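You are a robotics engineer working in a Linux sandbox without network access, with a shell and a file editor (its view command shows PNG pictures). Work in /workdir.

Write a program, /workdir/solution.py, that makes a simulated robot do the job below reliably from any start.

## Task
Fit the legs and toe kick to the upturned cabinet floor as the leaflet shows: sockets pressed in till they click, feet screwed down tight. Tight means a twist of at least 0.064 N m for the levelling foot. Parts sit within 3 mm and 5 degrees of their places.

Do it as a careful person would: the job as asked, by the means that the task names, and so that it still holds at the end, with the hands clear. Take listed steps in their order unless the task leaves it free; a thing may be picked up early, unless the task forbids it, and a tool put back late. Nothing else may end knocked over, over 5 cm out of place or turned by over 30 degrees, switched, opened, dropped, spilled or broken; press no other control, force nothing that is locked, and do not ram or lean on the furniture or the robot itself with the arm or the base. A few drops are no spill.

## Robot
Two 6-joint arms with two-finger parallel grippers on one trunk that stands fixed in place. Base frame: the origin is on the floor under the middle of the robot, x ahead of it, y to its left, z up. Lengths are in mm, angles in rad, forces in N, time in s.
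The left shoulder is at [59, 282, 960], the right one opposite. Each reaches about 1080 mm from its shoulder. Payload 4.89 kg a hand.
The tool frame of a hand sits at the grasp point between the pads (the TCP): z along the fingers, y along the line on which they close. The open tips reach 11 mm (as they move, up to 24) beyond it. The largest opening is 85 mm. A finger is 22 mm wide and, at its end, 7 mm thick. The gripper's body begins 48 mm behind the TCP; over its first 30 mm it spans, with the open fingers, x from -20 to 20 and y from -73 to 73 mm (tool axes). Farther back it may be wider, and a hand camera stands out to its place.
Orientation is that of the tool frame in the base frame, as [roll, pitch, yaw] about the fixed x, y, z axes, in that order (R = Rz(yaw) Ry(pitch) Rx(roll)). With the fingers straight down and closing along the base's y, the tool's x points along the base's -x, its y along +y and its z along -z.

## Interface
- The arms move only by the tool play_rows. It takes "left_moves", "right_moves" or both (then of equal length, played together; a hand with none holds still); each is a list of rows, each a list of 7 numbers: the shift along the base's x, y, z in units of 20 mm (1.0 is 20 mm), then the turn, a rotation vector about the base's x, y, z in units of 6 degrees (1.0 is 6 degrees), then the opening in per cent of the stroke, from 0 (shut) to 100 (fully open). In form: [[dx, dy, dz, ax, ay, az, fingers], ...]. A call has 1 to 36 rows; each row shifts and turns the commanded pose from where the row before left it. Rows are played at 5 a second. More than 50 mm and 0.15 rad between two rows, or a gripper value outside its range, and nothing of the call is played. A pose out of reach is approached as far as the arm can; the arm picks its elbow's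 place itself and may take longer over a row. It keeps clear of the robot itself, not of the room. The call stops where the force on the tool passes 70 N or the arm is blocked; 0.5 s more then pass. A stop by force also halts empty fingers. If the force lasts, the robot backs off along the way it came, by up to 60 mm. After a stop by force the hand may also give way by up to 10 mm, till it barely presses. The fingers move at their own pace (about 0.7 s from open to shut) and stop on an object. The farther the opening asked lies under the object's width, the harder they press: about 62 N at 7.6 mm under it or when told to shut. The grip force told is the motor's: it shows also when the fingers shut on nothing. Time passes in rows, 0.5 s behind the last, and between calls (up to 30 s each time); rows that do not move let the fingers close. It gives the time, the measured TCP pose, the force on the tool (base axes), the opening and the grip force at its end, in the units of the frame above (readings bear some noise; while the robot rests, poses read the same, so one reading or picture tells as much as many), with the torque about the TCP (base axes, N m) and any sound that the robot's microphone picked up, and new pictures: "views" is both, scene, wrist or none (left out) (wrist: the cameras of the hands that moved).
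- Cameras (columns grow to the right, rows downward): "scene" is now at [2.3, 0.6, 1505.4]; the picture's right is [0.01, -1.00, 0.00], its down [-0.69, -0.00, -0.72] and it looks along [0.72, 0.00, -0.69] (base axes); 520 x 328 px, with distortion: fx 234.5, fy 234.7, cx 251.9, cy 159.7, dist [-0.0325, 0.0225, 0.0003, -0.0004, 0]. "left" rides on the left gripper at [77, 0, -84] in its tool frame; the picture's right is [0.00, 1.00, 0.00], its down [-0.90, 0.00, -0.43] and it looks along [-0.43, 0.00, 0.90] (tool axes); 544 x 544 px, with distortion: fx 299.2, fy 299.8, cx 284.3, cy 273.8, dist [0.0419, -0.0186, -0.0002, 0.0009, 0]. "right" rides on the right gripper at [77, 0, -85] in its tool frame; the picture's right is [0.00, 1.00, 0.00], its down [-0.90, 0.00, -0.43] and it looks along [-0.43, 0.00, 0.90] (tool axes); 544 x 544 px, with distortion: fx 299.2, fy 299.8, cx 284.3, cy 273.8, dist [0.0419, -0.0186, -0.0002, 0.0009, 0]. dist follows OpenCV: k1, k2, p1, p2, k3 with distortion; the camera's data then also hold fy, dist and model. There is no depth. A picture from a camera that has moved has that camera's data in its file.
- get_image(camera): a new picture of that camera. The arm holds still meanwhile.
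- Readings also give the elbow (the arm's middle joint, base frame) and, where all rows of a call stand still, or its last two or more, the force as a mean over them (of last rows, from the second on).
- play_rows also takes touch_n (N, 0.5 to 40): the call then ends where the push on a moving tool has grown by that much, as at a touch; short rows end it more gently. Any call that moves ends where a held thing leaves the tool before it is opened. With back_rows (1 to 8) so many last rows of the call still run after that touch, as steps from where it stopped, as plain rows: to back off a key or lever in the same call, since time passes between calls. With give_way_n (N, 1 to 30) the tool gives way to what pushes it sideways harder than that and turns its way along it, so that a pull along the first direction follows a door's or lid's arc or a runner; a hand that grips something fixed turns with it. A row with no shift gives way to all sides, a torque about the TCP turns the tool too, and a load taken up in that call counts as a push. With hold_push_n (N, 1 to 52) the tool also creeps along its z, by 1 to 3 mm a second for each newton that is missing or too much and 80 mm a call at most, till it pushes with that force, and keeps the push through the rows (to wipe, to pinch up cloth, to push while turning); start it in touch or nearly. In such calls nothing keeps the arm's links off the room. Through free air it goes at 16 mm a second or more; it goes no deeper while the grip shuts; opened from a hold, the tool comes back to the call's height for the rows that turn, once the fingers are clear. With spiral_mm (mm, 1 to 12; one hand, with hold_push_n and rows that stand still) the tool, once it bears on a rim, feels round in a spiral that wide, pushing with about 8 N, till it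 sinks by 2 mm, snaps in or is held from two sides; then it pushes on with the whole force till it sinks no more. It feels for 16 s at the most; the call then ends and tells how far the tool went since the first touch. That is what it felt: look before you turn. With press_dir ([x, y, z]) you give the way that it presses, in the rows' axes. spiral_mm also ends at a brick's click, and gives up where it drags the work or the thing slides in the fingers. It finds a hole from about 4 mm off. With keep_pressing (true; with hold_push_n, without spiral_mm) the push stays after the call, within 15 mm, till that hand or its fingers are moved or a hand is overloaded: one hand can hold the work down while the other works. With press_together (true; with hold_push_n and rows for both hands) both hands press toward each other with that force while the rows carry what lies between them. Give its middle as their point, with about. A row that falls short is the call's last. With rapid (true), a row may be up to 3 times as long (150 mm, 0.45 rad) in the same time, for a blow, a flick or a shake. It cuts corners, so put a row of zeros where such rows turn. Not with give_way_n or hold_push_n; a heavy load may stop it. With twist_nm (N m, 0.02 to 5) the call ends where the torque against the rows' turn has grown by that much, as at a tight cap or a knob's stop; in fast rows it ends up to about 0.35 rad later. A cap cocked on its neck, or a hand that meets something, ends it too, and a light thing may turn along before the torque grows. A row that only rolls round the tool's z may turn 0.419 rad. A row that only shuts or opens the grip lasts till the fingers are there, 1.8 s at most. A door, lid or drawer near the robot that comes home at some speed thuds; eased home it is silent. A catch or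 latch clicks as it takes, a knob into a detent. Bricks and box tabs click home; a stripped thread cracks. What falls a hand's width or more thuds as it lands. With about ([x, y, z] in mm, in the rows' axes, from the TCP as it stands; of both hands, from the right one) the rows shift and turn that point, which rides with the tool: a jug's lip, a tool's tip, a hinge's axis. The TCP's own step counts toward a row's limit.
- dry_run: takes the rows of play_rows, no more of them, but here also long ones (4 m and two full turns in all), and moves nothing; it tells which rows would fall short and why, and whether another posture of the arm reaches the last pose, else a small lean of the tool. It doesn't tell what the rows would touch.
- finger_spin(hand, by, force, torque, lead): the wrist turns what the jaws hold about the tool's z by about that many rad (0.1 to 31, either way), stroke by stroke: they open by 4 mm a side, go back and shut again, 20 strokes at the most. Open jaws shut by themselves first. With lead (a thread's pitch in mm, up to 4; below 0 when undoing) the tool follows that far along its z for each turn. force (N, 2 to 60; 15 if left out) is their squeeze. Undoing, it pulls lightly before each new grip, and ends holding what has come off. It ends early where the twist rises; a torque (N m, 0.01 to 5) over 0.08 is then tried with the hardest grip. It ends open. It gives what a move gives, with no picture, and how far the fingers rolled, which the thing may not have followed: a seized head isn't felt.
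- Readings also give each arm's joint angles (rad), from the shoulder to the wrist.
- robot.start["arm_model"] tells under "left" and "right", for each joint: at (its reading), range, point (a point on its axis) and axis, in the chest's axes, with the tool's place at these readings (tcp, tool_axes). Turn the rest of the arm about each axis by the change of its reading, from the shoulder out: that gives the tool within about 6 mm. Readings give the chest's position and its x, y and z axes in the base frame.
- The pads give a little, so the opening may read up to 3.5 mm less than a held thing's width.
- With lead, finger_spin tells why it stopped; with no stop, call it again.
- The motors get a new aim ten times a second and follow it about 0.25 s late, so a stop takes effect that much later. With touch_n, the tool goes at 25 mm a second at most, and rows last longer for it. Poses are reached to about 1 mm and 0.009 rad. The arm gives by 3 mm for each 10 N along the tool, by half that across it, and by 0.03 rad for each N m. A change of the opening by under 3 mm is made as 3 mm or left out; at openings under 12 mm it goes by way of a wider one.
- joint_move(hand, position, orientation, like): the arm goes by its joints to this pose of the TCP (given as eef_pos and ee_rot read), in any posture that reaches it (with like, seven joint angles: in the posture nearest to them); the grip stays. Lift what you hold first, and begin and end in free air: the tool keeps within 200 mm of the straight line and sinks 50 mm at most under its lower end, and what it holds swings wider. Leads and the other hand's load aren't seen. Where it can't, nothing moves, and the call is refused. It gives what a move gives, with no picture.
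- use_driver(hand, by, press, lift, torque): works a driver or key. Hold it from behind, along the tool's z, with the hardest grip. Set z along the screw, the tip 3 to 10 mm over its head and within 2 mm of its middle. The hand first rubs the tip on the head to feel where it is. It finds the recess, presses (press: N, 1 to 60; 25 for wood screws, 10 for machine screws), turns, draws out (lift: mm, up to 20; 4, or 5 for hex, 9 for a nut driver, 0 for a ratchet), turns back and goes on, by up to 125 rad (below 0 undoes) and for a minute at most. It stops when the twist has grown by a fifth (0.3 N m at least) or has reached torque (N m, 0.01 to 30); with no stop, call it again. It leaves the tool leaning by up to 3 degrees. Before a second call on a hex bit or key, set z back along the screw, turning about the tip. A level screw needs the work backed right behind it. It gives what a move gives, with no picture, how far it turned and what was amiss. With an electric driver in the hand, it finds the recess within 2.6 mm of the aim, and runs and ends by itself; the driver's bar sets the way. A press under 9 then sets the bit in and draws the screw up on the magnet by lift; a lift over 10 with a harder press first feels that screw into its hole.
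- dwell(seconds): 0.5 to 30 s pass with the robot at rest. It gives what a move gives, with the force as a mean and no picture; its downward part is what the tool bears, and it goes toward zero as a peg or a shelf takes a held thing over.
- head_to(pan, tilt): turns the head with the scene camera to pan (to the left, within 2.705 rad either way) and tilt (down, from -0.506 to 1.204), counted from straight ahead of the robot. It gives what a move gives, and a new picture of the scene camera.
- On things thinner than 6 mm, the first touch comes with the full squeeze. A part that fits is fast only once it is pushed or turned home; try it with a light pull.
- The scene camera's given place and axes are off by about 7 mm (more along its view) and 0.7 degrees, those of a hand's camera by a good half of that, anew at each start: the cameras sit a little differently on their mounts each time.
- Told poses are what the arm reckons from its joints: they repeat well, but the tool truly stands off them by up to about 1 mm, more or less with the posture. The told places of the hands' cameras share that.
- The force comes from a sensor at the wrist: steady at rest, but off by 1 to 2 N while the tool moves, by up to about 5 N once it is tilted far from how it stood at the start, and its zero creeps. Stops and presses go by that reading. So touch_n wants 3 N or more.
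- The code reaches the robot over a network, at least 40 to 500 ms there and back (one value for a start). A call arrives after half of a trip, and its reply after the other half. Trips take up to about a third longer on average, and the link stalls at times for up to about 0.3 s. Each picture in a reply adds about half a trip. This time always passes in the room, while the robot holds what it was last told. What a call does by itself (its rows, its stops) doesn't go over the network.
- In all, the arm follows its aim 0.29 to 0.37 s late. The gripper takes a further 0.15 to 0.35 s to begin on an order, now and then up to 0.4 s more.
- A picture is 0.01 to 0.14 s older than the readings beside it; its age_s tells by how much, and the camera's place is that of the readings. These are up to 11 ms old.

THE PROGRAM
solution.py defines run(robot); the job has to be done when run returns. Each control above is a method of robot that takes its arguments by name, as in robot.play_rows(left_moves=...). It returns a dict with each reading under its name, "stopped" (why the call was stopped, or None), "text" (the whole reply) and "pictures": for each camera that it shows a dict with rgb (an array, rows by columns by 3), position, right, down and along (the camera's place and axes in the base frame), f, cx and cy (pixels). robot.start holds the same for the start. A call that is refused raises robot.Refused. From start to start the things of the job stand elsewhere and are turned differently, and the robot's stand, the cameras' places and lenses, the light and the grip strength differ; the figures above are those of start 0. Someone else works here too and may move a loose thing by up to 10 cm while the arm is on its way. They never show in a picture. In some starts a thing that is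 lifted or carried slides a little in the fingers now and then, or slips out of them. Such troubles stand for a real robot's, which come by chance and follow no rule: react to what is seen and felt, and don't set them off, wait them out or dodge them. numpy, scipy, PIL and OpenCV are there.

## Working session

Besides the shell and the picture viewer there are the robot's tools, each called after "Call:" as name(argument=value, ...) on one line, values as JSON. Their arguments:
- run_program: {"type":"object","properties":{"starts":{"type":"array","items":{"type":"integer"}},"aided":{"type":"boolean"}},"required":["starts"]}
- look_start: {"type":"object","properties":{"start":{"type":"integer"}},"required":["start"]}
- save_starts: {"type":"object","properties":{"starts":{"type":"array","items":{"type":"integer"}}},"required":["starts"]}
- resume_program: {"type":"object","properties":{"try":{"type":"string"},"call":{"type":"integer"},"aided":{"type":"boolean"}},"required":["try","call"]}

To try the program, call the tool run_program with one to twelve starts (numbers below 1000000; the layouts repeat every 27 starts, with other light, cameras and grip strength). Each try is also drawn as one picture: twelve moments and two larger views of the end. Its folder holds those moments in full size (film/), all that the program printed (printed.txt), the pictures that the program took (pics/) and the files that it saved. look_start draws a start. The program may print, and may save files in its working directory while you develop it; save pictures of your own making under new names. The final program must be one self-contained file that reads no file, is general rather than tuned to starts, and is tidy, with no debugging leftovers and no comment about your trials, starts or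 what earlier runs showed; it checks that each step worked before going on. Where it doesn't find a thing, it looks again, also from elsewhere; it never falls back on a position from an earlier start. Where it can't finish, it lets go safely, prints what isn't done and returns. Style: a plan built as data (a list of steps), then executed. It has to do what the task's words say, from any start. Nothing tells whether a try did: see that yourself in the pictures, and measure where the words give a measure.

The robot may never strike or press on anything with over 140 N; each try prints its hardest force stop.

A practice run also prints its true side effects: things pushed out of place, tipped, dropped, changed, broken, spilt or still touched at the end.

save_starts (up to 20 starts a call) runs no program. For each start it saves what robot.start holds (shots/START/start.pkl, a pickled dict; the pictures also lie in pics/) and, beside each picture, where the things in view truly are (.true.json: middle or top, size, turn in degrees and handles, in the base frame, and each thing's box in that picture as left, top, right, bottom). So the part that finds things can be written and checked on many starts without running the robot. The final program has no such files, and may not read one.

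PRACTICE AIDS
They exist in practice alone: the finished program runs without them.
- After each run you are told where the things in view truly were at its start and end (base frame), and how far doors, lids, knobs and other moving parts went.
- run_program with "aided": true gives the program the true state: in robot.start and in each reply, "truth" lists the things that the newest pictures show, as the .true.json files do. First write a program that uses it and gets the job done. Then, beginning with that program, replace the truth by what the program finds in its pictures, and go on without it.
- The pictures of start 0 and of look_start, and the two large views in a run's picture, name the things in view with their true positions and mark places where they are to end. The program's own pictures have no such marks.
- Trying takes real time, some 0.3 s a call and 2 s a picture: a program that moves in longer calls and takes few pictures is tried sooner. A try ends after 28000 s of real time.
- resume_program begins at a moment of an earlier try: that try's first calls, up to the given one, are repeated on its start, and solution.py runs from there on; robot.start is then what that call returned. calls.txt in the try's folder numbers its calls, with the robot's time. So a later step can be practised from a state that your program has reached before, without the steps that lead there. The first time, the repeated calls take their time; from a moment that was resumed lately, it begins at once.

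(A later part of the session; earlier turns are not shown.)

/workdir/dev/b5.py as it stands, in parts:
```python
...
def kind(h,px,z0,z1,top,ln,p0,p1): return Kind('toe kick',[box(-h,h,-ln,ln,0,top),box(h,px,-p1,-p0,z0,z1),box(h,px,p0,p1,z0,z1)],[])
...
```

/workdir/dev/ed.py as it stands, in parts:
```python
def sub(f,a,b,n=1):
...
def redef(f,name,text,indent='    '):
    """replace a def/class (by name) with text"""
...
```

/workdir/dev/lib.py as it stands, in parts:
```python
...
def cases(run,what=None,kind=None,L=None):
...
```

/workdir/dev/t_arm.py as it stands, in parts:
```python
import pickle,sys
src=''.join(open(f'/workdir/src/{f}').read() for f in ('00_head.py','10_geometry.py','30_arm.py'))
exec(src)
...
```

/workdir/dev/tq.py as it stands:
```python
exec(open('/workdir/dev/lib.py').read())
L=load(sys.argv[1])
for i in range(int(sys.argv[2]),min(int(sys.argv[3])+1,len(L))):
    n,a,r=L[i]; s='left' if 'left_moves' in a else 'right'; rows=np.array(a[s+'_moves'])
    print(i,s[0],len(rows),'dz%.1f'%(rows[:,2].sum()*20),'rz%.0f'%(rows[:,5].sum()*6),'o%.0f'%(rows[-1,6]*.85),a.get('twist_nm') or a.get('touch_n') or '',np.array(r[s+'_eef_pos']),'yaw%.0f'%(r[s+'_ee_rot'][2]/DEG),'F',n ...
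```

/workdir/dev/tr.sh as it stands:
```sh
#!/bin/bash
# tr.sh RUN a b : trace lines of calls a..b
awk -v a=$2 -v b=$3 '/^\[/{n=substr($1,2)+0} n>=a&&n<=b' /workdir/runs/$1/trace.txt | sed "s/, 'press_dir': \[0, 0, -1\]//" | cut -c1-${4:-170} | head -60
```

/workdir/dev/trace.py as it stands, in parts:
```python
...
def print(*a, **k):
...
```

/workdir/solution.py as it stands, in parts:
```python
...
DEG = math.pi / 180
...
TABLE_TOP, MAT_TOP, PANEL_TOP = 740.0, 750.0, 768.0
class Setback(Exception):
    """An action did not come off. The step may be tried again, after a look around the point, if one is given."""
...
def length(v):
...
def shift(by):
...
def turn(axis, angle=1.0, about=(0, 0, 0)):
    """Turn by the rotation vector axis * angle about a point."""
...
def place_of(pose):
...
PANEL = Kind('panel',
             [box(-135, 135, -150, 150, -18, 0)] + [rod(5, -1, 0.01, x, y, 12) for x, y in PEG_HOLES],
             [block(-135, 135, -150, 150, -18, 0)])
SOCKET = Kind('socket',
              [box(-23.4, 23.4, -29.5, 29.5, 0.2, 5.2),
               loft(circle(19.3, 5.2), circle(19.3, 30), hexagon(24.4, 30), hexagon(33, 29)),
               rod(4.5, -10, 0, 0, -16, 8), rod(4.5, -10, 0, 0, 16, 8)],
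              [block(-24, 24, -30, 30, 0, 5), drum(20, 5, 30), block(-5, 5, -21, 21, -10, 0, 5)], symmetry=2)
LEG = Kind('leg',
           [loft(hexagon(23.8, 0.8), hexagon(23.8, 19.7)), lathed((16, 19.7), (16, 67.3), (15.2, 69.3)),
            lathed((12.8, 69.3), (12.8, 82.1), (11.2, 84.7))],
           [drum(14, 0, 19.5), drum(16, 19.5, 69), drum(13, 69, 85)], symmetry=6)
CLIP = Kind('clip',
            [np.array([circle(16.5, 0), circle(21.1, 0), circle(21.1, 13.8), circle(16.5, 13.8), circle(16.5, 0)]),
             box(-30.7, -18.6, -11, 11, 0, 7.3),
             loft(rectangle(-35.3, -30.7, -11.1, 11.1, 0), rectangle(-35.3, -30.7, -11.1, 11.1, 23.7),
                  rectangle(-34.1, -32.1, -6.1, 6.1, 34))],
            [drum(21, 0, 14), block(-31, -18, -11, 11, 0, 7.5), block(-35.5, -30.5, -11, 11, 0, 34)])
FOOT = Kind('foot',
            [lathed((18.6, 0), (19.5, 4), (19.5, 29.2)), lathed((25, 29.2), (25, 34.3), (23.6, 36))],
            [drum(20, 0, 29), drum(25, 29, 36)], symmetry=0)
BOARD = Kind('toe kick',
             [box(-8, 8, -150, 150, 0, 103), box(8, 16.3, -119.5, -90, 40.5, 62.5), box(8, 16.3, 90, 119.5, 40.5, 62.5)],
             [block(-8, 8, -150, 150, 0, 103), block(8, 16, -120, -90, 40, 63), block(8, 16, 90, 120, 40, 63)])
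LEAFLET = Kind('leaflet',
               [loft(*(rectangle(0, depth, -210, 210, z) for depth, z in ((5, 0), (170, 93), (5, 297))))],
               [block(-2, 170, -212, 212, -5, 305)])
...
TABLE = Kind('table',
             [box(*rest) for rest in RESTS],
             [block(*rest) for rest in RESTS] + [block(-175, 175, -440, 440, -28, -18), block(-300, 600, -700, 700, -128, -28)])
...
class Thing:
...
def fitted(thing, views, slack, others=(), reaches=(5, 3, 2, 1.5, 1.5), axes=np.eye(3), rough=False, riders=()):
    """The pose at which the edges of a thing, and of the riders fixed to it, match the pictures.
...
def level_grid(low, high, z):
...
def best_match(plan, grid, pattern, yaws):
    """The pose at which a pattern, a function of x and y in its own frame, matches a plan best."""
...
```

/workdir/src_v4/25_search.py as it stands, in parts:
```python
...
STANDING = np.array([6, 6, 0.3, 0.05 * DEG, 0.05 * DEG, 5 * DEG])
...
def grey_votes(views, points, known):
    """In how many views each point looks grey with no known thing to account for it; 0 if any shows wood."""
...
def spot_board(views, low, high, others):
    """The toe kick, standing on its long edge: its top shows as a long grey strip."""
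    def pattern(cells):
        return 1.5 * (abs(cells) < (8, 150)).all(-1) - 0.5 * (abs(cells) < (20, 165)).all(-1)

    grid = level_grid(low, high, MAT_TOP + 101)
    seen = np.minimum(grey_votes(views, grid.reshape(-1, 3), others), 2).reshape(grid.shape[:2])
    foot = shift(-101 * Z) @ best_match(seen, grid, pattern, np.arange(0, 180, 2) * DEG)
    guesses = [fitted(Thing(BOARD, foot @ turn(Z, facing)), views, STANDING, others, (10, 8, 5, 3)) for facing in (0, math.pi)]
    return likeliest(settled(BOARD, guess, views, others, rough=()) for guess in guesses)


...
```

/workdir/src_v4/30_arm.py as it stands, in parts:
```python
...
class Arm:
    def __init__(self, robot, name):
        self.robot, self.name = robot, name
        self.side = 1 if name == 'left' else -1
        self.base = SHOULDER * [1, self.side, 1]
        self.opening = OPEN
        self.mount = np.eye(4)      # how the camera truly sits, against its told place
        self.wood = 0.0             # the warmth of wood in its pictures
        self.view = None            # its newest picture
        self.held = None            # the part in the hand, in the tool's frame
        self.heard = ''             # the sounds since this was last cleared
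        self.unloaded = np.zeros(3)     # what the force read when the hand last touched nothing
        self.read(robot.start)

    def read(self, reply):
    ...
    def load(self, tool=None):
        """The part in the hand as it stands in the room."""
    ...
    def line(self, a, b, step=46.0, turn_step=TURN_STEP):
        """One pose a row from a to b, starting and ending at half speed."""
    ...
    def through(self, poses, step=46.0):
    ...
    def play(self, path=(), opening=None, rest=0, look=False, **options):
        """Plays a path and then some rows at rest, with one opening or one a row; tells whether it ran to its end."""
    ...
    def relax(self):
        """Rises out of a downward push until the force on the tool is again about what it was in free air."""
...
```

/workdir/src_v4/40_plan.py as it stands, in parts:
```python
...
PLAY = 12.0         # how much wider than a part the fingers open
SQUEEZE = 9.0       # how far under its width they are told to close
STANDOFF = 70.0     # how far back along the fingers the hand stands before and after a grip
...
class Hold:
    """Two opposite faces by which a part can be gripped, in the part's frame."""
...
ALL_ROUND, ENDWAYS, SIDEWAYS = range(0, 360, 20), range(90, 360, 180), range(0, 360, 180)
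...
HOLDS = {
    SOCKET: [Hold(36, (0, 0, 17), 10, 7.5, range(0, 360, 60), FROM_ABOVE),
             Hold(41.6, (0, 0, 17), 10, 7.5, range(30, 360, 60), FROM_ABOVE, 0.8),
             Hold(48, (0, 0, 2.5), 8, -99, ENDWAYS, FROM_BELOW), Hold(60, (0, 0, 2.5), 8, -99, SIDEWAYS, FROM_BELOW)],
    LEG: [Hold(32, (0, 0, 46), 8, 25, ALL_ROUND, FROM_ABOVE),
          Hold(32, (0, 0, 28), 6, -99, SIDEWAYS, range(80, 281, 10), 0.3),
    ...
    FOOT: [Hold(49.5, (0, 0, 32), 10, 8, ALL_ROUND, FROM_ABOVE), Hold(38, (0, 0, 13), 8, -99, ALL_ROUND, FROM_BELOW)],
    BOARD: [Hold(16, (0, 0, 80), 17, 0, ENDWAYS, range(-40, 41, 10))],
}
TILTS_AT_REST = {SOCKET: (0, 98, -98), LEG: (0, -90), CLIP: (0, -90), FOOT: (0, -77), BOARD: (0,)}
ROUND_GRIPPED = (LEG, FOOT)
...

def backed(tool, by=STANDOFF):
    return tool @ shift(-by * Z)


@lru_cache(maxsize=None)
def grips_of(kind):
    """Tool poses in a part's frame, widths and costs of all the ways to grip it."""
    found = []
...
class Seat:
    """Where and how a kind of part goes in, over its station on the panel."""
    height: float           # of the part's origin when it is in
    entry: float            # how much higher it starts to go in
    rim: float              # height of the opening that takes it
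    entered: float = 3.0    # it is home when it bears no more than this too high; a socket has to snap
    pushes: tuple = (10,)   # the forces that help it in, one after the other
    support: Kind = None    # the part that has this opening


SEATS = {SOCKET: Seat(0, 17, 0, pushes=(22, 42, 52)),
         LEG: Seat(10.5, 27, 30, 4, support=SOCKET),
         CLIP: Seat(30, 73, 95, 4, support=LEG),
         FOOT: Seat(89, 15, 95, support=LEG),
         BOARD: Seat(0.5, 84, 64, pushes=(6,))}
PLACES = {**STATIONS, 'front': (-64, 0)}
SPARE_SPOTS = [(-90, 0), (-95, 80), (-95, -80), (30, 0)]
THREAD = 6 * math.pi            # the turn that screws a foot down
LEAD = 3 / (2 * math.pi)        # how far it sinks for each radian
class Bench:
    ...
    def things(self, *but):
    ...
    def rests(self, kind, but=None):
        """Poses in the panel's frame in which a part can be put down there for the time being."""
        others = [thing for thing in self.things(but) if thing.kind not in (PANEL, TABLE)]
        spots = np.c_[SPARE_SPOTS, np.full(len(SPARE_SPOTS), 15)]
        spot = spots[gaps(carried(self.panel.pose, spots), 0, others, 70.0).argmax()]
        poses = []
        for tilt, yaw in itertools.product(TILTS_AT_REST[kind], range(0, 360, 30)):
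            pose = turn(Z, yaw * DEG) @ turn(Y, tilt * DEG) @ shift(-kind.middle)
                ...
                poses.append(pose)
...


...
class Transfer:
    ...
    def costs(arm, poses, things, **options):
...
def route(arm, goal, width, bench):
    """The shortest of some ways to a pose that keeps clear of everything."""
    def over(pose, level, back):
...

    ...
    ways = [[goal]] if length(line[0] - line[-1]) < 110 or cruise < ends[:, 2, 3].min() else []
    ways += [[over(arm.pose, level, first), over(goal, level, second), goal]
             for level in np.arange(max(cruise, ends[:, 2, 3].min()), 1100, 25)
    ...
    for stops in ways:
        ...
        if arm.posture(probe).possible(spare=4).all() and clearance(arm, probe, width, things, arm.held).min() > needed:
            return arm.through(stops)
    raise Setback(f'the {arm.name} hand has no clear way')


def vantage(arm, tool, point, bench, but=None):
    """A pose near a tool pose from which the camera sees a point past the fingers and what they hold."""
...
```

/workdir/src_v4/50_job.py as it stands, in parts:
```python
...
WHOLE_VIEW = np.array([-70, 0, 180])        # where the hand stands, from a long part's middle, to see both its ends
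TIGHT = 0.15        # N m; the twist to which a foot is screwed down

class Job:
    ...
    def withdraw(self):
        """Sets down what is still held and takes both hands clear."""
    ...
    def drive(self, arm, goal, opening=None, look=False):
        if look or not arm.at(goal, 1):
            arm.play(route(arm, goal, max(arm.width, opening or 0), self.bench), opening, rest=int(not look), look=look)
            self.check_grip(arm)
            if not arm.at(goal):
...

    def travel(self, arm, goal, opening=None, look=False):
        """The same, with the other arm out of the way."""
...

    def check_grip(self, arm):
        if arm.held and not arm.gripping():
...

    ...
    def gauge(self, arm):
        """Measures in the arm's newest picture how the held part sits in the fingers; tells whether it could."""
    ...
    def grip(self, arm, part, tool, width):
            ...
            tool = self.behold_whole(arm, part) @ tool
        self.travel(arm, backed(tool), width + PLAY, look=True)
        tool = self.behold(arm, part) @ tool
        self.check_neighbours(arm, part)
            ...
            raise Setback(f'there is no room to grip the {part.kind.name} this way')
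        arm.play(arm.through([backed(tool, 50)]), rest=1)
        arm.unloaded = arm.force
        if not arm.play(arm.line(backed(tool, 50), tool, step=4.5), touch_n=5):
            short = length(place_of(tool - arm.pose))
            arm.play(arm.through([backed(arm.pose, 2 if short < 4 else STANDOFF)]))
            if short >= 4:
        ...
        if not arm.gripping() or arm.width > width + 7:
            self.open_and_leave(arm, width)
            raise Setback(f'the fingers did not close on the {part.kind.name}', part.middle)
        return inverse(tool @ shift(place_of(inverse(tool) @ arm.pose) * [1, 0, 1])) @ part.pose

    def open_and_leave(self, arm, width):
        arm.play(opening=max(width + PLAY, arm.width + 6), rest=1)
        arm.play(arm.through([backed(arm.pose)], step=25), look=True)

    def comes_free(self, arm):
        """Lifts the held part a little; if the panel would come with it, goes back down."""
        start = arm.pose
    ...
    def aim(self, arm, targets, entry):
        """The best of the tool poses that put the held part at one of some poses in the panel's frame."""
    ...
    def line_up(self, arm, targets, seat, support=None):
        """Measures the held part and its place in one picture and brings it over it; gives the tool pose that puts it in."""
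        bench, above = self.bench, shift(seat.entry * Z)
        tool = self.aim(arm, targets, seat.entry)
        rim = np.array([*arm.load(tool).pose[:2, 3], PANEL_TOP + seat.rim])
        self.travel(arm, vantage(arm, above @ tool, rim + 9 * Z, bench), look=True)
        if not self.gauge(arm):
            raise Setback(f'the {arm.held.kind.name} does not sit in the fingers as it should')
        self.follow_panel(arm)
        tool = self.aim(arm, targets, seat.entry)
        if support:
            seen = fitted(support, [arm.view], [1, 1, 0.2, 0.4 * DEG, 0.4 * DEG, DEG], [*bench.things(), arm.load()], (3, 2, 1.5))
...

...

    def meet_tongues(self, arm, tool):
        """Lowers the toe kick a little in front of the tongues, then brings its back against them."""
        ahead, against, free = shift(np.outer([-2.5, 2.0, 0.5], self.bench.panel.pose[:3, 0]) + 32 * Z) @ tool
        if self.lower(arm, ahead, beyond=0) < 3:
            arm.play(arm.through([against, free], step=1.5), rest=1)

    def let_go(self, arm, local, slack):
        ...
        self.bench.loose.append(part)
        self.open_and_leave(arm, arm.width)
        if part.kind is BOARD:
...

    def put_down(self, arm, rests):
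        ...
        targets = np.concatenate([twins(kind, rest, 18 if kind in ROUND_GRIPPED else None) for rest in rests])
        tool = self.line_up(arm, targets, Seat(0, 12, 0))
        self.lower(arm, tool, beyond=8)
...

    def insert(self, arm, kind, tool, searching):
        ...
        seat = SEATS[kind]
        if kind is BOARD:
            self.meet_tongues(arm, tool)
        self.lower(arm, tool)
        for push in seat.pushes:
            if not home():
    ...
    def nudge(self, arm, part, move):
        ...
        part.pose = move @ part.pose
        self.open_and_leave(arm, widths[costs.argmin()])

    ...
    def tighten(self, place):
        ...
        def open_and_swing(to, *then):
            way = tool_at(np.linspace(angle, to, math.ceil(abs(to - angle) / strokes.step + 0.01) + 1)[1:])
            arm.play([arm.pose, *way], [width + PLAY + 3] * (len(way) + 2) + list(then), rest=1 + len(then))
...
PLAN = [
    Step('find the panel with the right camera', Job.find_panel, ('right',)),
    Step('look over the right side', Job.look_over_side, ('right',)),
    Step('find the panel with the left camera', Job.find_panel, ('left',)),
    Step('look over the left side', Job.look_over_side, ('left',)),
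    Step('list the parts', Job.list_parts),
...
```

```bash
cd /workdir; cat > /tmp/e1.py <<'E'
exec(open('/workdir/dev/ed.py').read())
A,P,J='30_arm.py','40_plan.py','50_job.py'
sub(A,"""        self.unloaded = np.zeros(3)     # what the force read when the hand last touched nothing
""","""        self.unloaded = np.zeros(3)     # what the force read when the hand last touched nothing
        self.empty = np.zeros(3)        # and when it last held nothing either
""")
sub(P,"BOARD: [Hold(16, (0, 0, 80), 17, 0, ENDWAYS, range(-40, 41, 10))],","BOARD: [Hold(16, (0, 0, 56), 17, 0, ENDWAYS, range(-20, 21, 10)), Hold(16, (0, 0, 80), 17, 0, ENDWAYS, range(-40, 41, 10), 2.0)],")
sub(P,", FOOT: (0, -77), BOARD: (0,)}",", FOOT: (0, -77)}")
sub(P,"""def backed(tool, by=STANDOFF):
    return tool @ shift(-by * Z)
""","""def backed(tool, by=STANDOFF):
    return tool @ shift(-by * Z)


def standoff(kind):
    return STANDOFF + 25 * (kind is BOARD)
""")
sub(P,"""    support: Kind = None    # the part that has this opening
""","""    support: Kind = None    # the part that has this opening
    ahead: float = 0.0      # how far in front of it the part waits
""")
sub(P,"BOARD: Seat(0.5, 84, 64, pushes=(6,))}","BOARD: Seat(0.5, 37, 64, pushes=(6,), ahead=6)}")
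sub(P,"""THREAD = 6""","""LANE = shift([-120, 0, 0])      # where the toe kick passes the front legs, and where it can be put down
THREAD = 6""")
sub(P,"""        others = [thing for thing in self.things(but) if thing.kind not in (PANEL, TABLE)]
""","""        if kind is BOARD:
            return LANE[None]
        others = [thing for thing in self.things(but) if thing.kind not in (PANEL, TABLE)]
""")
sub(P,'''"""The shortest of some ways to a pose that keeps clear of everything."""''','''"""The stops on the shortest of some ways to a pose that keeps clear of everything."""''')
sub(P,"""    ways += [[over(arm.pose, level, first)""","""    if arm.held and arm.held.kind is BOARD:
        lane = bench.panel.pose[:3, 1]
        ways.append([over(arm.pose, goal[2, 3], 0), shift(lane * (lane @ place_of(arm.pose - goal))) @ goal, goal])
    ways += [[over(arm.pose, level, first)""")
sub(P,"            return arm.through(stops)\n","            return stops\n")
sub(J,"TIGHT = 0.15 ","BOARD_WEIGHT = 3.4\nTIGHT = 0.15 ")
sub(J,"""            arm.play(route(arm, goal, max(arm.width, opening or 0), self.bench), opening, rest=int(not look), look=look)
""","""            stops = route(arm, goal, max(arm.width, opening or 0), self.bench)
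            if arm.held and arm.held.kind is BOARD:
                self.carry_board(arm, stops)
                stops = [goal]
            arm.play(arm.through(stops), opening, rest=int(not look), look=look)
""")
sub(J,"""    def check_grip(self, arm):""",'''    def carry_board(self, arm, stops):
        """Moves the toe kick in short steps, and feels after each that it still hangs freely on the fingers."""
        for pose in arm.through(stops, step=30):
            unhindered = arm.play(arm.through([pose]), rest=2, touch_n=5)
            self.check_grip(arm)
            if not unhindered or arm.empty[2] - arm.force[2] < BOARD_WEIGHT / 2:
                self.grip_deeper(arm)
                raise Setback('the toe kick has slid down in the fingers')

    def grip_deeper(self, arm):
        """Stands the toe kick on what is under it, lowers the loosened fingers until the palm meets it, and lifts it again."""
        start, width = arm.pose, HOLDS[BOARD][0].width
        arm.unloaded = arm.empty
        for opening in (width - SQUEEZE, width + 6):
            arm.play(opening=opening, rest=1)
            arm.play(arm.through([shift(-60 * Z) @ arm.pose], step=3), touch_n=5)
            arm.relax()
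        arm.play(arm.through([shift(8 * Z) @ arm.pose]), rest=1)
        arm.empty = arm.force
        arm.play(opening=width - SQUEEZE, rest=3)
        arm.play(arm.through([start], step=10), look=True)
        self.check_grip(arm)
        self.gauge(arm)

    def check_grip(self, arm):''')
sub(J,"""        self.travel(arm, backed(tool), width + PLAY, look=True)
""","""        back = standoff(part.kind)
        self.travel(arm, backed(tool, back), width + PLAY, look=True)
""")
sub(J,"""        arm.play(arm.through([backed(tool, 50)]), rest=1)
        arm.unloaded = arm.force
        if not arm.play(arm.line(backed(tool, 50), tool, step=4.5), touch_n=5):
            short = length(place_of(tool - arm.pose))
            arm.play(arm.through([backed(arm.pose, 2 if short < 4 else STANDOFF)]))""","""        arm.play(arm.through([backed(tool, back - 20)]), rest=1)
        arm.unloaded = arm.empty = arm.force
        if not arm.play(arm.line(backed(tool, back - 20), tool, step=4.5), touch_n=5):
            short = length(place_of(tool - arm.pose))
            arm.play(arm.through([backed(arm.pose, 2 if short < 4 else back)]))""")
sub(J,"            self.open_and_leave(arm, width)\n","            self.open_and_leave(arm, part.kind, width)\n")
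sub(J,"def open_and_leave(self, arm, width):","def open_and_leave(self, arm, kind, width):")
sub(J,"""rest=1)
        arm.play(arm.through([backed(arm.pose)], step=25), look=True)

    def comes_free""","""rest=1)
        arm.play(arm.through([backed(arm.pose, standoff(kind))], step=25), look=True)

    def comes_free""")
sub(J,"self.open_and_leave(arm, arm.width)","self.open_and_leave(arm, part.kind, arm.width)")
sub(J,"self.open_and_leave(arm, widths[costs.argmin()])","self.open_and_leave(arm, part.kind, widths[costs.argmin()])")
sub(J,"""        bench, above = self.bench, shift(seat.entry * Z)
        tool = self.aim(arm, targets, seat.entry)
        rim = np.array([*arm.load(tool).pose[:2, 3], PANEL_TOP + seat.rim])
        self.travel(arm, vantage(arm, above @ tool, rim + 9 * Z, bench), look=True)
""","""        bench, above = self.bench, shift(seat.entry * Z - seat.ahead * self.bench.panel.pose[:3, 0])
        tool = self.aim(arm, targets, seat.entry)
        rim = np.array([*arm.load(tool).pose[:2, 3], PANEL_TOP + seat.rim])
        if arm.held.kind is BOARD:      # kept low, it is still between the fingers if it slides down to the mat
            self.travel(arm, shift(20 * Z) @ self.aim(arm, LANE[None], 20), look=True)
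        else:
            self.travel(arm, vantage(arm, above @ tool, rim + 9 * Z, bench), look=True)
""")
redef(J,'meet_tongues','''
    def meet_tongues(self, arm, tool):
        """Brings the back of the toe kick against the tongues, and eases off."""
        stops = shift(np.outer([2.0, 0.5], self.bench.panel.pose[:3, 0]) + SEATS[BOARD].entry * Z) @ tool
        arm.play(arm.through(stops, step=1.5), rest=1)
''')
sub(J,"math.ceil(abs(to - angle) / strokes.step + 0.01) + 1)[1:])","math.ceil(abs(to - angle) / strokes.step) + 1))")
sub('25_search.py','''    grid = level_grid(low, high, MAT_TOP + 101)
    seen = np.minimum(grey_votes(views, grid.reshape(-1, 3), others), 2).reshape(grid.shape[:2])
    foot = shift(-101 * Z) @ best_match(seen, grid, pattern, np.arange(0, 180, 2) * DEG)
    guesses = [fitted(Thing(BOARD, foot @ turn(Z, facing)), views, STANDING, others, (10, 8, 5, 3)) for facing in (0, math.pi)]
''','''    guesses = []
    for level in (MAT_TOP, PANEL_TOP):
        grid = level_grid(low, high, level + 101)
        seen = np.minimum(grey_votes(views, grid.reshape(-1, 3), others), 2).reshape(grid.shape[:2])
        foot = shift(-101 * Z) @ best_match(seen, grid, pattern, np.arange(0, 180, 2) * DEG)
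        guesses += [fitted(Thing(BOARD, foot @ turn(Z, facing)), views, STANDING, others, (10, 8, 5, 3)) for facing in (0, math.pi)]
''')
E
python3 /tmp/e1.py; cat > dev/mkres.py <<'E'
"""mkres.py RUN [extra.py]: solution.py that resumes at the first pick of the toe kick"""
import base64
exec(open('/workdir/dev/lib.py').read())
C=[]
with open(f'/workdir/runs/{sys.argv[1]}/cases.pkl','rb') as f:
    while True:
        try: C.append(pickle.load(f))
        except EOFError: break
c=[c for c in C if c['what']=='pick' and c['kind']=='toe kick'][0]
arms={s:[(k['mount'].tolist(),float(k['wood'])) for k in C if k['side']==s][0] for s in ('left','right')}
state=dict(arms=arms,panel=c['panel'].tolist(),fitted=[(k,p,T.tolist()) for k,p,T in c['fitted']],board=c['pose'].tolist(),fix=[(n,T.tolist()) for n,T in c['others'] if n in ('table','leaflet')])
main='''

_S = %r
_K = {k.name: k for k in (SOCKET, LEG, CLIP, FOOT, BOARD, LEAFLET, TABLE, PANEL)}


def _job(robot):
    job = Job(robot)
    for arm in job.arms:
        arm.mount, arm.wood = np.array(_S['arms'][arm.name][0]), _S['arms'][arm.name][1]
    b = job.bench
    b.panel, b.loose = Thing(PANEL, np.array(_S['panel'])), [Thing(BOARD, np.array(_S['board']))]
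    b.fixtures = [Thing(_K[n], np.array(T)) for n, T in _S['fix']]
    b.fitted = {(_K[k], p): Thing(_K[k], np.array(T)) for k, p, T in _S['fitted']}
    return job


def run(robot):
    job = _job(robot)
    undone = list(itertools.dropwhile(job.carry_out, PLAN[-2:]))
    job.withdraw()
    for step in undone:
        print(f'Not done: {step.name}.')

''' % state
src=''.join(open(f).read() for f in sorted(glob.glob('/workdir/src/*.py')))
extra=''.join(open(f).read() for f in sys.argv[2:])
open('/workdir/solution.py','w').write(src+main+extra+open('/workdir/dev/trace.py').read()+open('/workdir/dev/rec.py').read())
print('resume at call',c['n'])
E
python3 dev/mkres.py 017_start90; sed -n 288,294p runs/017_start90/calls.txt | cut -c1-150
```

```text
resume at call 291
288 866.0 s play_rows
289 869.9 s play_rows
290 873.8 s play_rows
291 878.1 s play_rows
292 882.4 s play_rows
293 884.5 s play_rows
294 885.9 s play_rows
```

```bash
cd /workdir; python3 - <<'E'
s=open('dev/mkres.py').read()
a=s.index("C=[]"); b=s.index("main='''")
body=s[a:b]
new="state={}\nfor run_ in sys.argv[1].split(','):\n"+''.join('    '+l+'\n' for l in body.replace('{sys.argv[1]}','{run_}').replace("state=dict(","state[load(run_)[c['n']][2]['clock']]=dict(").splitlines())+"    print(run_,'resume at call',c['n'])\n"
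s=s[:a]+new+s[b:]
s=s.replace("_S = %r","_SS = %r").replace("    job = Job(robot)\n","    job = Job(robot)\n    _S = _SS[min(_SS, key=lambda t: abs(t - robot.start['clock']))]\n").replace("print('resume at call',c['n'])\n","")
open('dev/mkres.py','w').write(s)
E
python3 dev/mkres.py 017_start90,016_start71
```

```text
017_start90 resume at call 291
016_start71 resume at call 299
```

Call:
resume_program(try="017_start90", call=291)

```text
start 90: the program ran to its end; ended at 1163 s after 128 calls; force stops 0; side effects: none; picture: runs/018_start90/film.png
truly, at the start (base frame, mm): toe kick board middle [775.0, 331.0, 801.0], turned 180.0 degrees; cabinet leg middle [759.0, -453.0, 793.0], turned -167.0 degrees; cabinet leg middle [830.0, -390.0, 793.0], turned -90.0 degrees; cabinet leg middle [692.0, -480.0, 793.0], turned 38.0 degrees; cabinet leg middle [659.0, -394.0, 793.0], turned 41.0 degrees; toe kick clip middle [850.0, 163.0, 766.0], turned -93.0 degrees; toe kick clip middle [927.0, 270.0, 766.0], turned -176.0 degrees; leg socket middle [648.0, 169.0, 770.0], turned 178.0 degrees; levelling foot middle [864.0, -467.0, 768.0], turned 95.0 degrees; leg socket middle [660.0, 250.0, 770.0], turned -90.0 degrees; levelling foot middle [686.0, -269.0, 768.0], turned 116.0 degrees; leg socket middle [729.0, 138.0, 770.0], turned -10.0 degrees; levelling foot middle [966.0, -464.0, 764.0], turned 169.0 degrees; leg socket middle [775.0, 252.0, 770.0], turned -1.0 degrees; levelling foot middle [724.0, -370.0, 768.0], turned 10.0 degrees; cabinet floor panel middle [775.0, -70.0, 759.0], turned -90.0 degrees
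truly, at the end (base frame, mm): toe kick board middle [722.0, 315.0, 783.0], turned -146.0 degrees; cabinet leg middle [829.0, 50.0, 821.0], turned -145.0 degrees; cabinet leg middle [745.0, -175.0, 822.0], turned -85.0 degrees; cabinet leg middle [859.0, -158.0, 821.0], turned 35.0 degrees; cabinet leg middle [715.0, 33.0, 821.0], turned 35.0 degrees; toe kick clip middle [738.0, -176.0, 815.0], turned -82.0 degrees; toe kick clip middle [709.0, 32.0, 815.0], turned -80.0 degrees; leg socket middle [859.0, -158.0, 778.0], turned 98.0 degrees; levelling foot middle [859.0, -158.0, 866.0], turned 98.0 degrees; leg socket middle [715.0, 33.0, 778.0], turned -82.0 degrees; levelling foot middle [715.0, 33.0, 866.0], turned 121.0 degrees; leg socket middle [745.0, -174.0, 778.0], turned -82.0 degrees; levelling foot middle [745.0, -175.0, 866.0], turned 171.0 degrees; leg socket middle [829.0, 50.0, 778.0], turned -82.0 degrees; levelling foot middle [829.0, 50.0, 866.0], turned 43.0 degrees; cabinet face frame middle [382.0, 842.0, 834.0], turned -177.0 degrees
Gave up: no toe kick is in sight.
Not done: slide the toe kick down on the tongues.
```

```bash
cd /workdir; dev/tr.sh 018_start90 0 70; python3 dev/tq.py 018_start90 1 45
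```

```text
[0 878] == slide the toe kick down on the tongues
[0 878]   pick left toe kick (775.0 335.9 749.7 y-89.9 t0.2) lean 0 w 16.0 cost 1.1 
[1 882]   behold toe kick [0.3 0.6 0. ] [0.2 0.  0.1] merit 0.84 local (3.2 405.5 -18.3 y-90.1 t0.0)
[2 884]   behold toe kick [-0.6  0.1  0.1] [ 0. -0. -0.] merit 0.88 local (2.6 405.6 -18.2 y-90.1 t0.0)
[7 895]   lifted w 16.1
[23 917]   gauge [0. 0. 0.] [0. 0. 0.] merit 0.10
[23 917]   !! line_up Setback the toe kick has slid down in the fingers 
[23 917]   RECOVER the toe kick has slid down in the fingers
[33 930]   gauge [0. 0. 0.] [0. 0. 0.] merit 0.11
[33 930]   !! line_up Setback the toe kick has slid down in the fingers 
[33 930]   RECOVER the toe kick has slid down in the fingers
[43 943]   gauge [0. 0. 0.] [0. 0. 0.] merit 0.12
[43 943]   !! line_up Setback the toe kick has slid down in the fingers 
[43 943]   RECOVER the toe kick has slid down in the fingers
[53 957]   gauge [0. 0. 0.] [0. 0. 0.] merit 0.10
[53 957]   !! line_up Setback the toe kick has slid down in the fingers 
[53 957]   RECOVER the toe kick has slid down in the fingers
[61 967]     play 2 {} z 887.4 F [0.  1.3 0.3] Tz 0.02 w 31.2 stopped in row 3 (left hand): the held thing left the tool;  
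[63 971]   gauge [-4.3 -3.2 -1.6] [-3.   4.2  0.2] merit 0.37
[63 971]   !! line_up Setback the toe kick has slid down in the fingers 
[63 971]   RECOVER the toe kick has slid down in the fingers
1 l 16 dz83.1 rz-0 o85  [705.5 331.9 981.2] yaw180 F [-0.1  0.7 -0.1] T [-0.08 -0.02  0.02] w 85.2 
2 l 7 dz-73.2 rz0 o28  [775.5 337.1 907.8] yaw-180 F [-0.2  0.7  0.2] T [-0.07 -0.03  0.01] w 28.3 
3 l 3 dz-19.6 rz0 o28  [774.4 336.4 888.4] yaw-180 F [0.1 0.6 0.4] T [-0.06  0.    0.02] w 28.3 
4 l 18 dz-75.2 rz0 o28 5 [774.6 337.  813.3] yaw-180 F [0.3 0.6 0.3] T [-0.07  0.04  0.02] w 28.3 
5 l 3 dz0.0 rz0 o7  [774.6 336.  813.5] yaw-180 F [ 0.4 -1.6  0.2] T [-0.19  0.01 -0.07] w 16.1 
6 l 5 dz14.0 rz0 o7  [774.5 336.2 826.9] yaw-180 F [ 0.3  0.5 -3.5] T [-0.13  0.02 -0.02] w 16.1 
7 l 4 dz21.6 rz-0 o7  [774.8 336.  850.3] yaw-180 F [ 0.3  0.2 -0.1] T [-0.06  0.03  0.  ] w 16.1 
8 l 4 dz0.7 rz0 o7 5 [774.8 335.9 850.3] yaw-180 F [ 0.3 -0.1 -1.5] T [-0.06 -0.34 -0.02] w 16.1 
9 l 4 dz1.5 rz0 o7 5 [774.9 336.5 850.8] yaw-180 F [ 0.  -1.5 -4.2] T [-0.2   0.07 -0.14] w 16.1 
10 l 4 dz1.0 rz4 o7 5 [769.7 334.9 852.1] yaw-178 F [ 3.6 -2.  -4.4] T [-0.17  0.07 -1.2 ] w 16.3 
11 l 5 dz-0.3 rz10 o7 5 [760.  335.3 852. ] yaw-169 F [ 3.5 -4.  -3.7] T [-0.23 -0.07 -1.7 ] w 19.7 
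12 l 5 dz-0.2 rz8 o7 5 [749.3 334.7 851.9] yaw-161 F [ 2.9 -6.7 -3.2] T [-0.52  0.12 -2.04] w 22.8 
13 l 4 dz-0.1 rz8 o7 5 [738.6 335.4 851.7] yaw-154 F [ 2.3 -6.9 -3.3] T [-0.5   0.35 -2.37] w 25.9 
14 l 5 dz0.1 rz8 o7 5 [729.1 335.8 851.6] yaw-147 F [ 1.3 -6.7 -3.9] T [-0.29  0.05 -2.98] w 30.0 
15 l 5 dz0.1 rz8 o7 5 [718.  336.2 851.4] yaw-140 F [ 0.4 -5.7 -3.5] T [-0.19  0.19 -3.67] w 34.1 
16 l 5 dz0.3 rz9 o7 5 [714.6 336.1 851. ] yaw-142 F [-5.3  1.8 -0.7] T [-0.01  0.59 -2.19] w 31.7 row 3 
17 l 1 dz0.0 rz0 o7  [714.7 336.1 851. ] yaw-142 F [-6.   2.2 -3.4] T [-0.08 -0.41 -2.3 ] w 31.7 
18 l 21 dz-60.0 rz0 o7 5 [715.4 336.2 851.2] yaw-145 F [ 0.7  1.8 -2.2] T [-0.17  0.05 -1.39] w 30.0 row 3 
19 l 1 dz0.0 rz0 o22  [715.2 336.1 851.2] yaw-145 F [ 1.8  1.7 -3.6] T [-0.15 -0.04 -1.53] w 29.5 
20 l 21 dz-60.0 rz0 o22 5 [714.9 336.1 851.1] yaw-147 F [-0.1  1.3 -2.1] T [-0.11  0.04 -1.28] w 28.3 row 3 
21 l 3 dz8.0 rz0 o22  [714.7 335.9 855.9] yaw-146 F [ -2.3   1.2 -10. ] T [-0.12  0.18 -1.54] w 29.3 
22 l 3 dz0.0 rz0 o7  [714.7 335.8 856.1] yaw-146 F [ -2.9   1.5 -10.4] T [-0.05  0.24 -1.42] w 29.3 
23 l 5 dz-5.1 rz3 o7  [714.7 335.9 855.6] yaw-145 F [-1.  -1.5  1. ] T [-0.26  0.53 -2.86] w 29.5 
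24 l 3 dz0.0 rz0 o7 5 [714.6 335.9 855.5] yaw-145 F [-1.7 -2.  -0.1] T [-0.23  0.25 -2.68] w 29.5 
25 l 1 dz0.0 rz0 o7  [714.4 335.9 855.4] yaw-145 F [-0.7 -1.9 -1. ] T [-0.15  0.24 -2.56] w 30.0 
26 l 21 dz-60.0 rz0 o7 5 [714.4 336.  855.3] yaw-145 F [ 0.3  0.2 -3.1] T [-0.06  0.33 -1.47] w 29.5 row 3 
27 l 2 dz3.0 rz0 o7  [713.9 335.9 855.6] yaw-145 F [ -1.8   0.9 -10.3] T [-0.13  0.   -1.67] w 29.5 
28 l 1 dz0.0 rz0 o22  [714.1 335.9 855.6] yaw-145 F [ 0.2  1.4 -2.1] T [-0.07  0.54 -1.57] w 29.5 
29 l 21 dz-60.0 rz0 o22 5 [714.  335.9 854.9] yaw-145 F [ 0.   1.8 -3.2] T [-0.17  0.14 -1.78] w 29.3 row 4 
30 l 2 dz3.0 rz0 o22  [713.6 335.6 855. ] yaw-145 F [ -2.3   1.8 -10.7] T [-0.11  0.12 -1.95] w 29.3 
31 l 3 dz8.0 rz0 o22  [713.3 335.4 862.9] yaw-145 F [ -2.5   0.9 -12.5] T [-0.19  0.29 -1.99] w 29.3 
32 l 3 dz0.0 rz0 o7  [713.3 335.4 863. ] yaw-145 F [ -2.7   0.2 -13.2] T [-0.1   0.18 -2.01] w 29.3 
33 l 5 dz-7.5 rz0 o7  [713.9 335.7 862.1] yaw-145 F [-7.8 -0.3  1.6] T [-0.28  0.43 -2.28] w 29.3 
34 l 3 dz0.0 rz0 o7 5 [714.1 335.7 862. ] yaw-145 F [-7.6 -0.4  0.9] T [-0.25  0.1  -2.27] w 29.3 
35 l 1 dz0.0 rz0 o7  [714.3 335.7 861.9] yaw-145 F [-5.4 -0.9 -0.7] T [-0.23  0.13 -2.27] w 29.3 
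36 l 21 dz-60.0 rz0 o7 5 [715.1 335.7 861.3] yaw-145 F [-1.8  1.5 -5. ] T [-0.1   0.37 -2.  ] w 29.3 row 3 
37 l 2 dz3.3 rz0 o7  [714.9 335.6 861.6] yaw-145 F [ -3.2  -1.2 -11. ] T [-0.26  0.22 -2.28] w 29.3 
38 l 1 dz0.0 rz0 o22  [715.1 335.7 861.3] yaw-145 F [ 1.4  1.7 -3.6] T [-0.07  0.13 -1.77] w 29.3 
39 l 21 dz-60.0 rz0 o22 5 [715.1 335.7 861.3] yaw-145 F [ 1.   1.1 -3.4] T [-0.09  0.23 -2.01] w 29.3 row 4 
40 l 2 dz4.0 rz0 o22  [714.6 335.5 861.8] yaw-145 F [-3.1 -1.5 -9.1] T [-0.12  0.4  -2.52] w 29.3 
41 l 3 dz8.0 rz0 o22  [714.4 335.7 868.4] yaw-144 F [ -3.1   0.1 -13.2] T [-0.21  0.2  -2.22] w 29.5 
42 l 3 dz0.0 rz0 o7  [714.5 335.7 868.5] yaw-144 F [ -2.8  -0.2 -13.2] T [-0.22  0.24 -2.22] w 29.5 
43 l 5 dz-6.5 rz-1 o7  [714.9 335.9 867.9] yaw-144 F [-4.3  0.5 -1.4] T [-0.19  0.53 -1.79] w 29.5 
44 l 3 dz0.0 rz0 o7 5 [715.1 336.  867.7] yaw-144 F [-4.1  0.2 -1.8] T [-0.18  0.41 -1.8 ] w 29.5 
45 l 1 dz0.0 rz0 o7  [715.1 336.  867.7] yaw-144 F [-3.9  0.4 -2. ] T [-0.19  0.42 -1.78] w 29.5 
```

```bash
cd /workdir; cat > /tmp/q.py <<'E'
exec(open('/workdir/dev/lib.py').read())
import re
for d in sorted(glob.glob('/workdir/runs/01[67]_start*')):
    t=open(d+'/trace.txt').read(); m=re.search(r'\[(\d+) \d+\]   pick (\w+) toe kick',t)
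    if not m: continue
    n,s=int(m[1]),m[2]; L=load(d)
    k=[i for i in range(n,n+12) if L[i][1].get('touch_n')==5][0]
    e=np.array(L[k-1][2][s+'_force'])
    print(d[-11:],' '.join('%s%.2f'%(np.round(np.array(L[i][2][s+'_force'])-e,1),L[i][2][s+'_torque'][2]) for i in range(k+2,k+6)))
E
python3 /tmp/q.py
```

```text
016_start54 [-0.1  0.6 -3.7]0.01 [-0.4  0.7 -4.2]0.02 [-0.3  1.1 -3.8]0.03 [-0.4  1.  -3.4]0.00
016_start55 [-0.1 -0.5 -3.1]-0.03 [ 0.1 -0.5 -3. ]0.01 [ 0.2 -0.2 -3.2]0.02 [ 0.5  0.3 -3.2]0.01
016_start58 [ 0.2  0.4 -3.6]-0.01 [ 0.3  0.3 -3.2]0.01 [ 0.   0.2 -3.2]0.03 [ 0.   0.4 -3. ]0.02
016_start64 [-0.4  0.1 -4.3]-0.03 [-0.4  0.4 -4. ]-0.01 [-0.4  0.3 -3.8]-0.01 [-0.6  0.2 -4.1]0.02
016_start67 [-0.1 -0.5 -4.7]-0.03 [-0.4  0.4 -4.2]-0.02 [ 0.1  0.5 -4.4]-0.01 [-0.3  0.  -4.1]-0.01
016_start69 [-0.3  0.2 -3.1]-0.02 [-0.1 -0.2 -2.7]-0.01 [ 0.   0.2 -3.2]-0.02 [-0.7 -0.3 -2.2]-0.01
016_start70 [-0.4 -3.6 -5.3]-0.09 [-0.2  0.  -4.4]-0.01 [-0.3 -0.2 -3.3]0.01 [-1.1 -0.7 -4. ]0.00
016_start71 [ 0.5 -0.1 -4. ]-0.05 [ 0.7 -0.1 -4.2]-0.01 [ 0.6  0.2 -0.8]0.00 [ 0.5  0.4 -0.7]-0.01
016_start75 [ 0.1 -0.6 -4.4]-0.01 [ 0.2 -0.3 -4.2]-0.02 [ 0.5  0.1 -3.6]-0.02 [-0.2 -0.1 -3.6]-0.01
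016_start86 [ 0.2 -0.7 -3.9]0.00 [ 0.1 -0.3 -4. ]-0.01 [ 0.5 -0.3 -4.1]0.00 [ 0.1  0.2 -4.1]0.00
016_start87 [-0.7  0.2 -3.8]0.00 [-0.6  0.  -3.7]-0.01 [-0.1  0.1 -3.3]0.00 [-0.4  0.2 -3. ]0.00
17_start104 [-0.3 -0.2 -4.3]0.00 [-0.1 -0.2 -4.1]0.00 [-0.2  0.1 -3.1]0.02 [-0.8  0.4 -3.7]0.00
17_start105 [-0.1  0.2 -3.3]-0.01 [-0.3  0.6 -3.5]-0.05 [ 0.2  0.9 -3.1]-0.05 [-0.2  0.9 -3.2]-0.03
17_start107 [-0.7 -3.  -5.5]-0.13 [ 0.1 -0.5 -4.4]-0.03 [ 0.1  0.  -4.2]-0.01 [ 0.2 -0.1 -3.6]0.00
017_start83 [-0.4 -0.1 -3.5]0.00 [-0.2 -0.2 -3.6]-0.01 [-0.2  0.2 -3.4]0.01 [ 0.   0.2 -3.2]0.01
017_start84 [-0.5  0.  -4. ]-0.02 [-0.2 -0.2 -3.6]-0.02 [ 0.2  0.1 -3.8]0.00 [-0.6  0.3 -4. ]0.00
017_start88 [-0.4 -0.2 -3.2]-0.01 [-0.4  0.1 -3.6]-0.01 [ 0.   0.4 -3.8]0.00 [-0.8 -0.1 -3.2]0.00
017_start89 [-0.8  0.3 -4.4]0.03 [-0.7 -0.2 -3.8]0.01 [-0.5  0.1 -4. ]0.01 [-0.8  0.9 -3.4]0.00
017_start90 [ 0.  -0.2 -3.8]0.01 [ 0.3 -0.4 -0.5]-0.02 [-0.1  0.6 -0.9]0.00 [-0.1 -0.3 -0.5]0.00
017_start91 [-0.1 -0.1 -4.1]-0.05 [ 0.2  0.8 -3.4]-0.02 [ 0.3  0.4 -3.5]-0.02 [-0.1  0.7 -3.7]0.02
017_start92 [-0.4 -0.3 -4. ]-0.03 [ 0.2 -0.2 -3.7]0.00 [ 0.3  0.2 -3.8]0.01 [ 0.4  0.1 -3.9]0.01
017_start95 [-0.7  0.3 -4. ]-0.01 [-1.1 -0.3 -3.3]-0.01 [-0.4  0.1 -3.5]0.00 [-0.6  1.  -3.4]-0.01
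017_start98 [ 0.6  0.4 -3.3]-0.05 [ 0.4  0.4 -3.7]-0.01 [ 0.9  0.5 -3.5]-0.01 [ 0.2  0.2 -2.7]-0.01
```

```bash
cd /workdir; cat > /tmp/e1.py <<'E'
exec(open('/workdir/dev/ed.py').read())
A,P,J='30_arm.py','40_plan.py','50_job.py'
redef(J,'carry_board','''
    def carry_board(self, arm, stops):
        """Moves the toe kick in short steps, and feels at each that it hangs freely on the fingers."""
        def hanging():
            load = arm.force - arm.empty
            return not arm.stopped and load[2] < -BOARD_WEIGHT / 2 and length(load[:2]) < 2.5 and abs(arm.torque[2]) < 0.3

        before = arm.pose
        for pose in arm.through(stops, step=30):
            if hanging():
                before = arm.pose
                arm.play(arm.through([pose]), rest=2, touch_n=5)
                self.check_grip(arm)
        if not hanging():
            arm.play(arm.through([before], step=10))
            self.grip_deeper(arm)
            raise Setback('the toe kick has slid down in the fingers')
''')
sub(J,"BOARD_WEIGHT = 3.4","BOARD_WEIGHT = 3.6")
sub(J,"""        if not self.gauge(arm):
            raise Setback(f'the {arm.held.kind.name} does not sit in the fingers as it should')
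""","""        if not self.gauge(arm):
            if seat is not REST:
                raise Setback(f'the {arm.held.kind.name} does not sit in the fingers as it should')
            above = shift(35 * Z)
""")
sub(J,"self.line_up(arm, targets, Seat(0, 12, 0))","self.line_up(arm, targets, REST)")
sub(P,"PLACES = {","REST = Seat(0, 12, 0)           # for a part that is only put down\nPLACES = {")
E
python3 /tmp/e1.py; python3 dev/mkres.py 017_start90,016_start71
```

```text
017_start90 resume at call 291
016_start71 resume at call 299
```

Call:
resume_program(try="017_start90", call=291)

```text
start 90: the program ran to its end; ended at 1001 s after 58 calls; force stops 0; side effects: none; picture: runs/019_start90/film.png
truly, at the start (base frame, mm): toe kick board middle [775.0, 331.0, 801.0], turned 180.0 degrees; cabinet leg middle [759.0, -453.0, 793.0], turned -167.0 degrees; cabinet leg middle [830.0, -390.0, 793.0], turned -90.0 degrees; cabinet leg middle [692.0, -480.0, 793.0], turned 38.0 degrees; cabinet leg middle [659.0, -394.0, 793.0], turned 41.0 degrees; toe kick clip middle [850.0, 163.0, 766.0], turned -93.0 degrees; toe kick clip middle [927.0, 270.0, 766.0], turned -176.0 degrees; leg socket middle [648.0, 169.0, 770.0], turned 178.0 degrees; levelling foot middle [864.0, -467.0, 768.0], turned 95.0 degrees; leg socket middle [660.0, 250.0, 770.0], turned -90.0 degrees; levelling foot middle [686.0, -269.0, 768.0], turned 116.0 degrees; leg socket middle [729.0, 138.0, 770.0], turned -10.0 degrees; levelling foot middle [966.0, -464.0, 764.0], turned 169.0 degrees; leg socket middle [775.0, 252.0, 770.0], turned -1.0 degrees; levelling foot middle [724.0, -370.0, 768.0], turned 10.0 degrees; cabinet floor panel middle [775.0, -70.0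, 759.0], turned -90.0 degrees
truly, at the end (base frame, mm): toe kick board middle [715.0, -71.0, 820.0], turned -90.0 degrees; cabinet leg middle [869.0, 34.0, 821.0], turned -153.0 degrees; cabinet leg middle [754.0, -176.0, 822.0], turned -92.0 degrees; cabinet leg middle [869.0, -176.0, 821.0], turned 27.0 degrees; cabinet leg middle [754.0, 34.0, 821.0], turned 27.0 degrees; toe kick clip middle [748.0, -176.0, 815.0], turned -91.0 degrees; toe kick clip middle [748.0, 35.0, 815.0], turned -91.0 degrees; leg socket middle [869.0, -176.0, 778.0], turned 90.0 degrees; levelling foot middle [869.0, -176.0, 866.0], turned 90.0 degrees; levelling foot middle [754.0, 34.0, 866.0], turned 113.0 degrees; leg socket middle [754.0, -175.0, 778.0], turned -90.0 degrees; levelling foot middle [754.0, -176.0, 866.0], turned 164.0 degrees; leg socket middle [869.0, 34.0, 778.0], turned -90.0 degrees; levelling foot middle [869.0, 34.0, 866.0], turned 35.0 degrees; cabinet face frame middle [382.0, 842.0, 834.0], turned -177.0 degrees; cabinet hinge middle [682.0, 742.0, 835.0], turned 179.0 degrees
```

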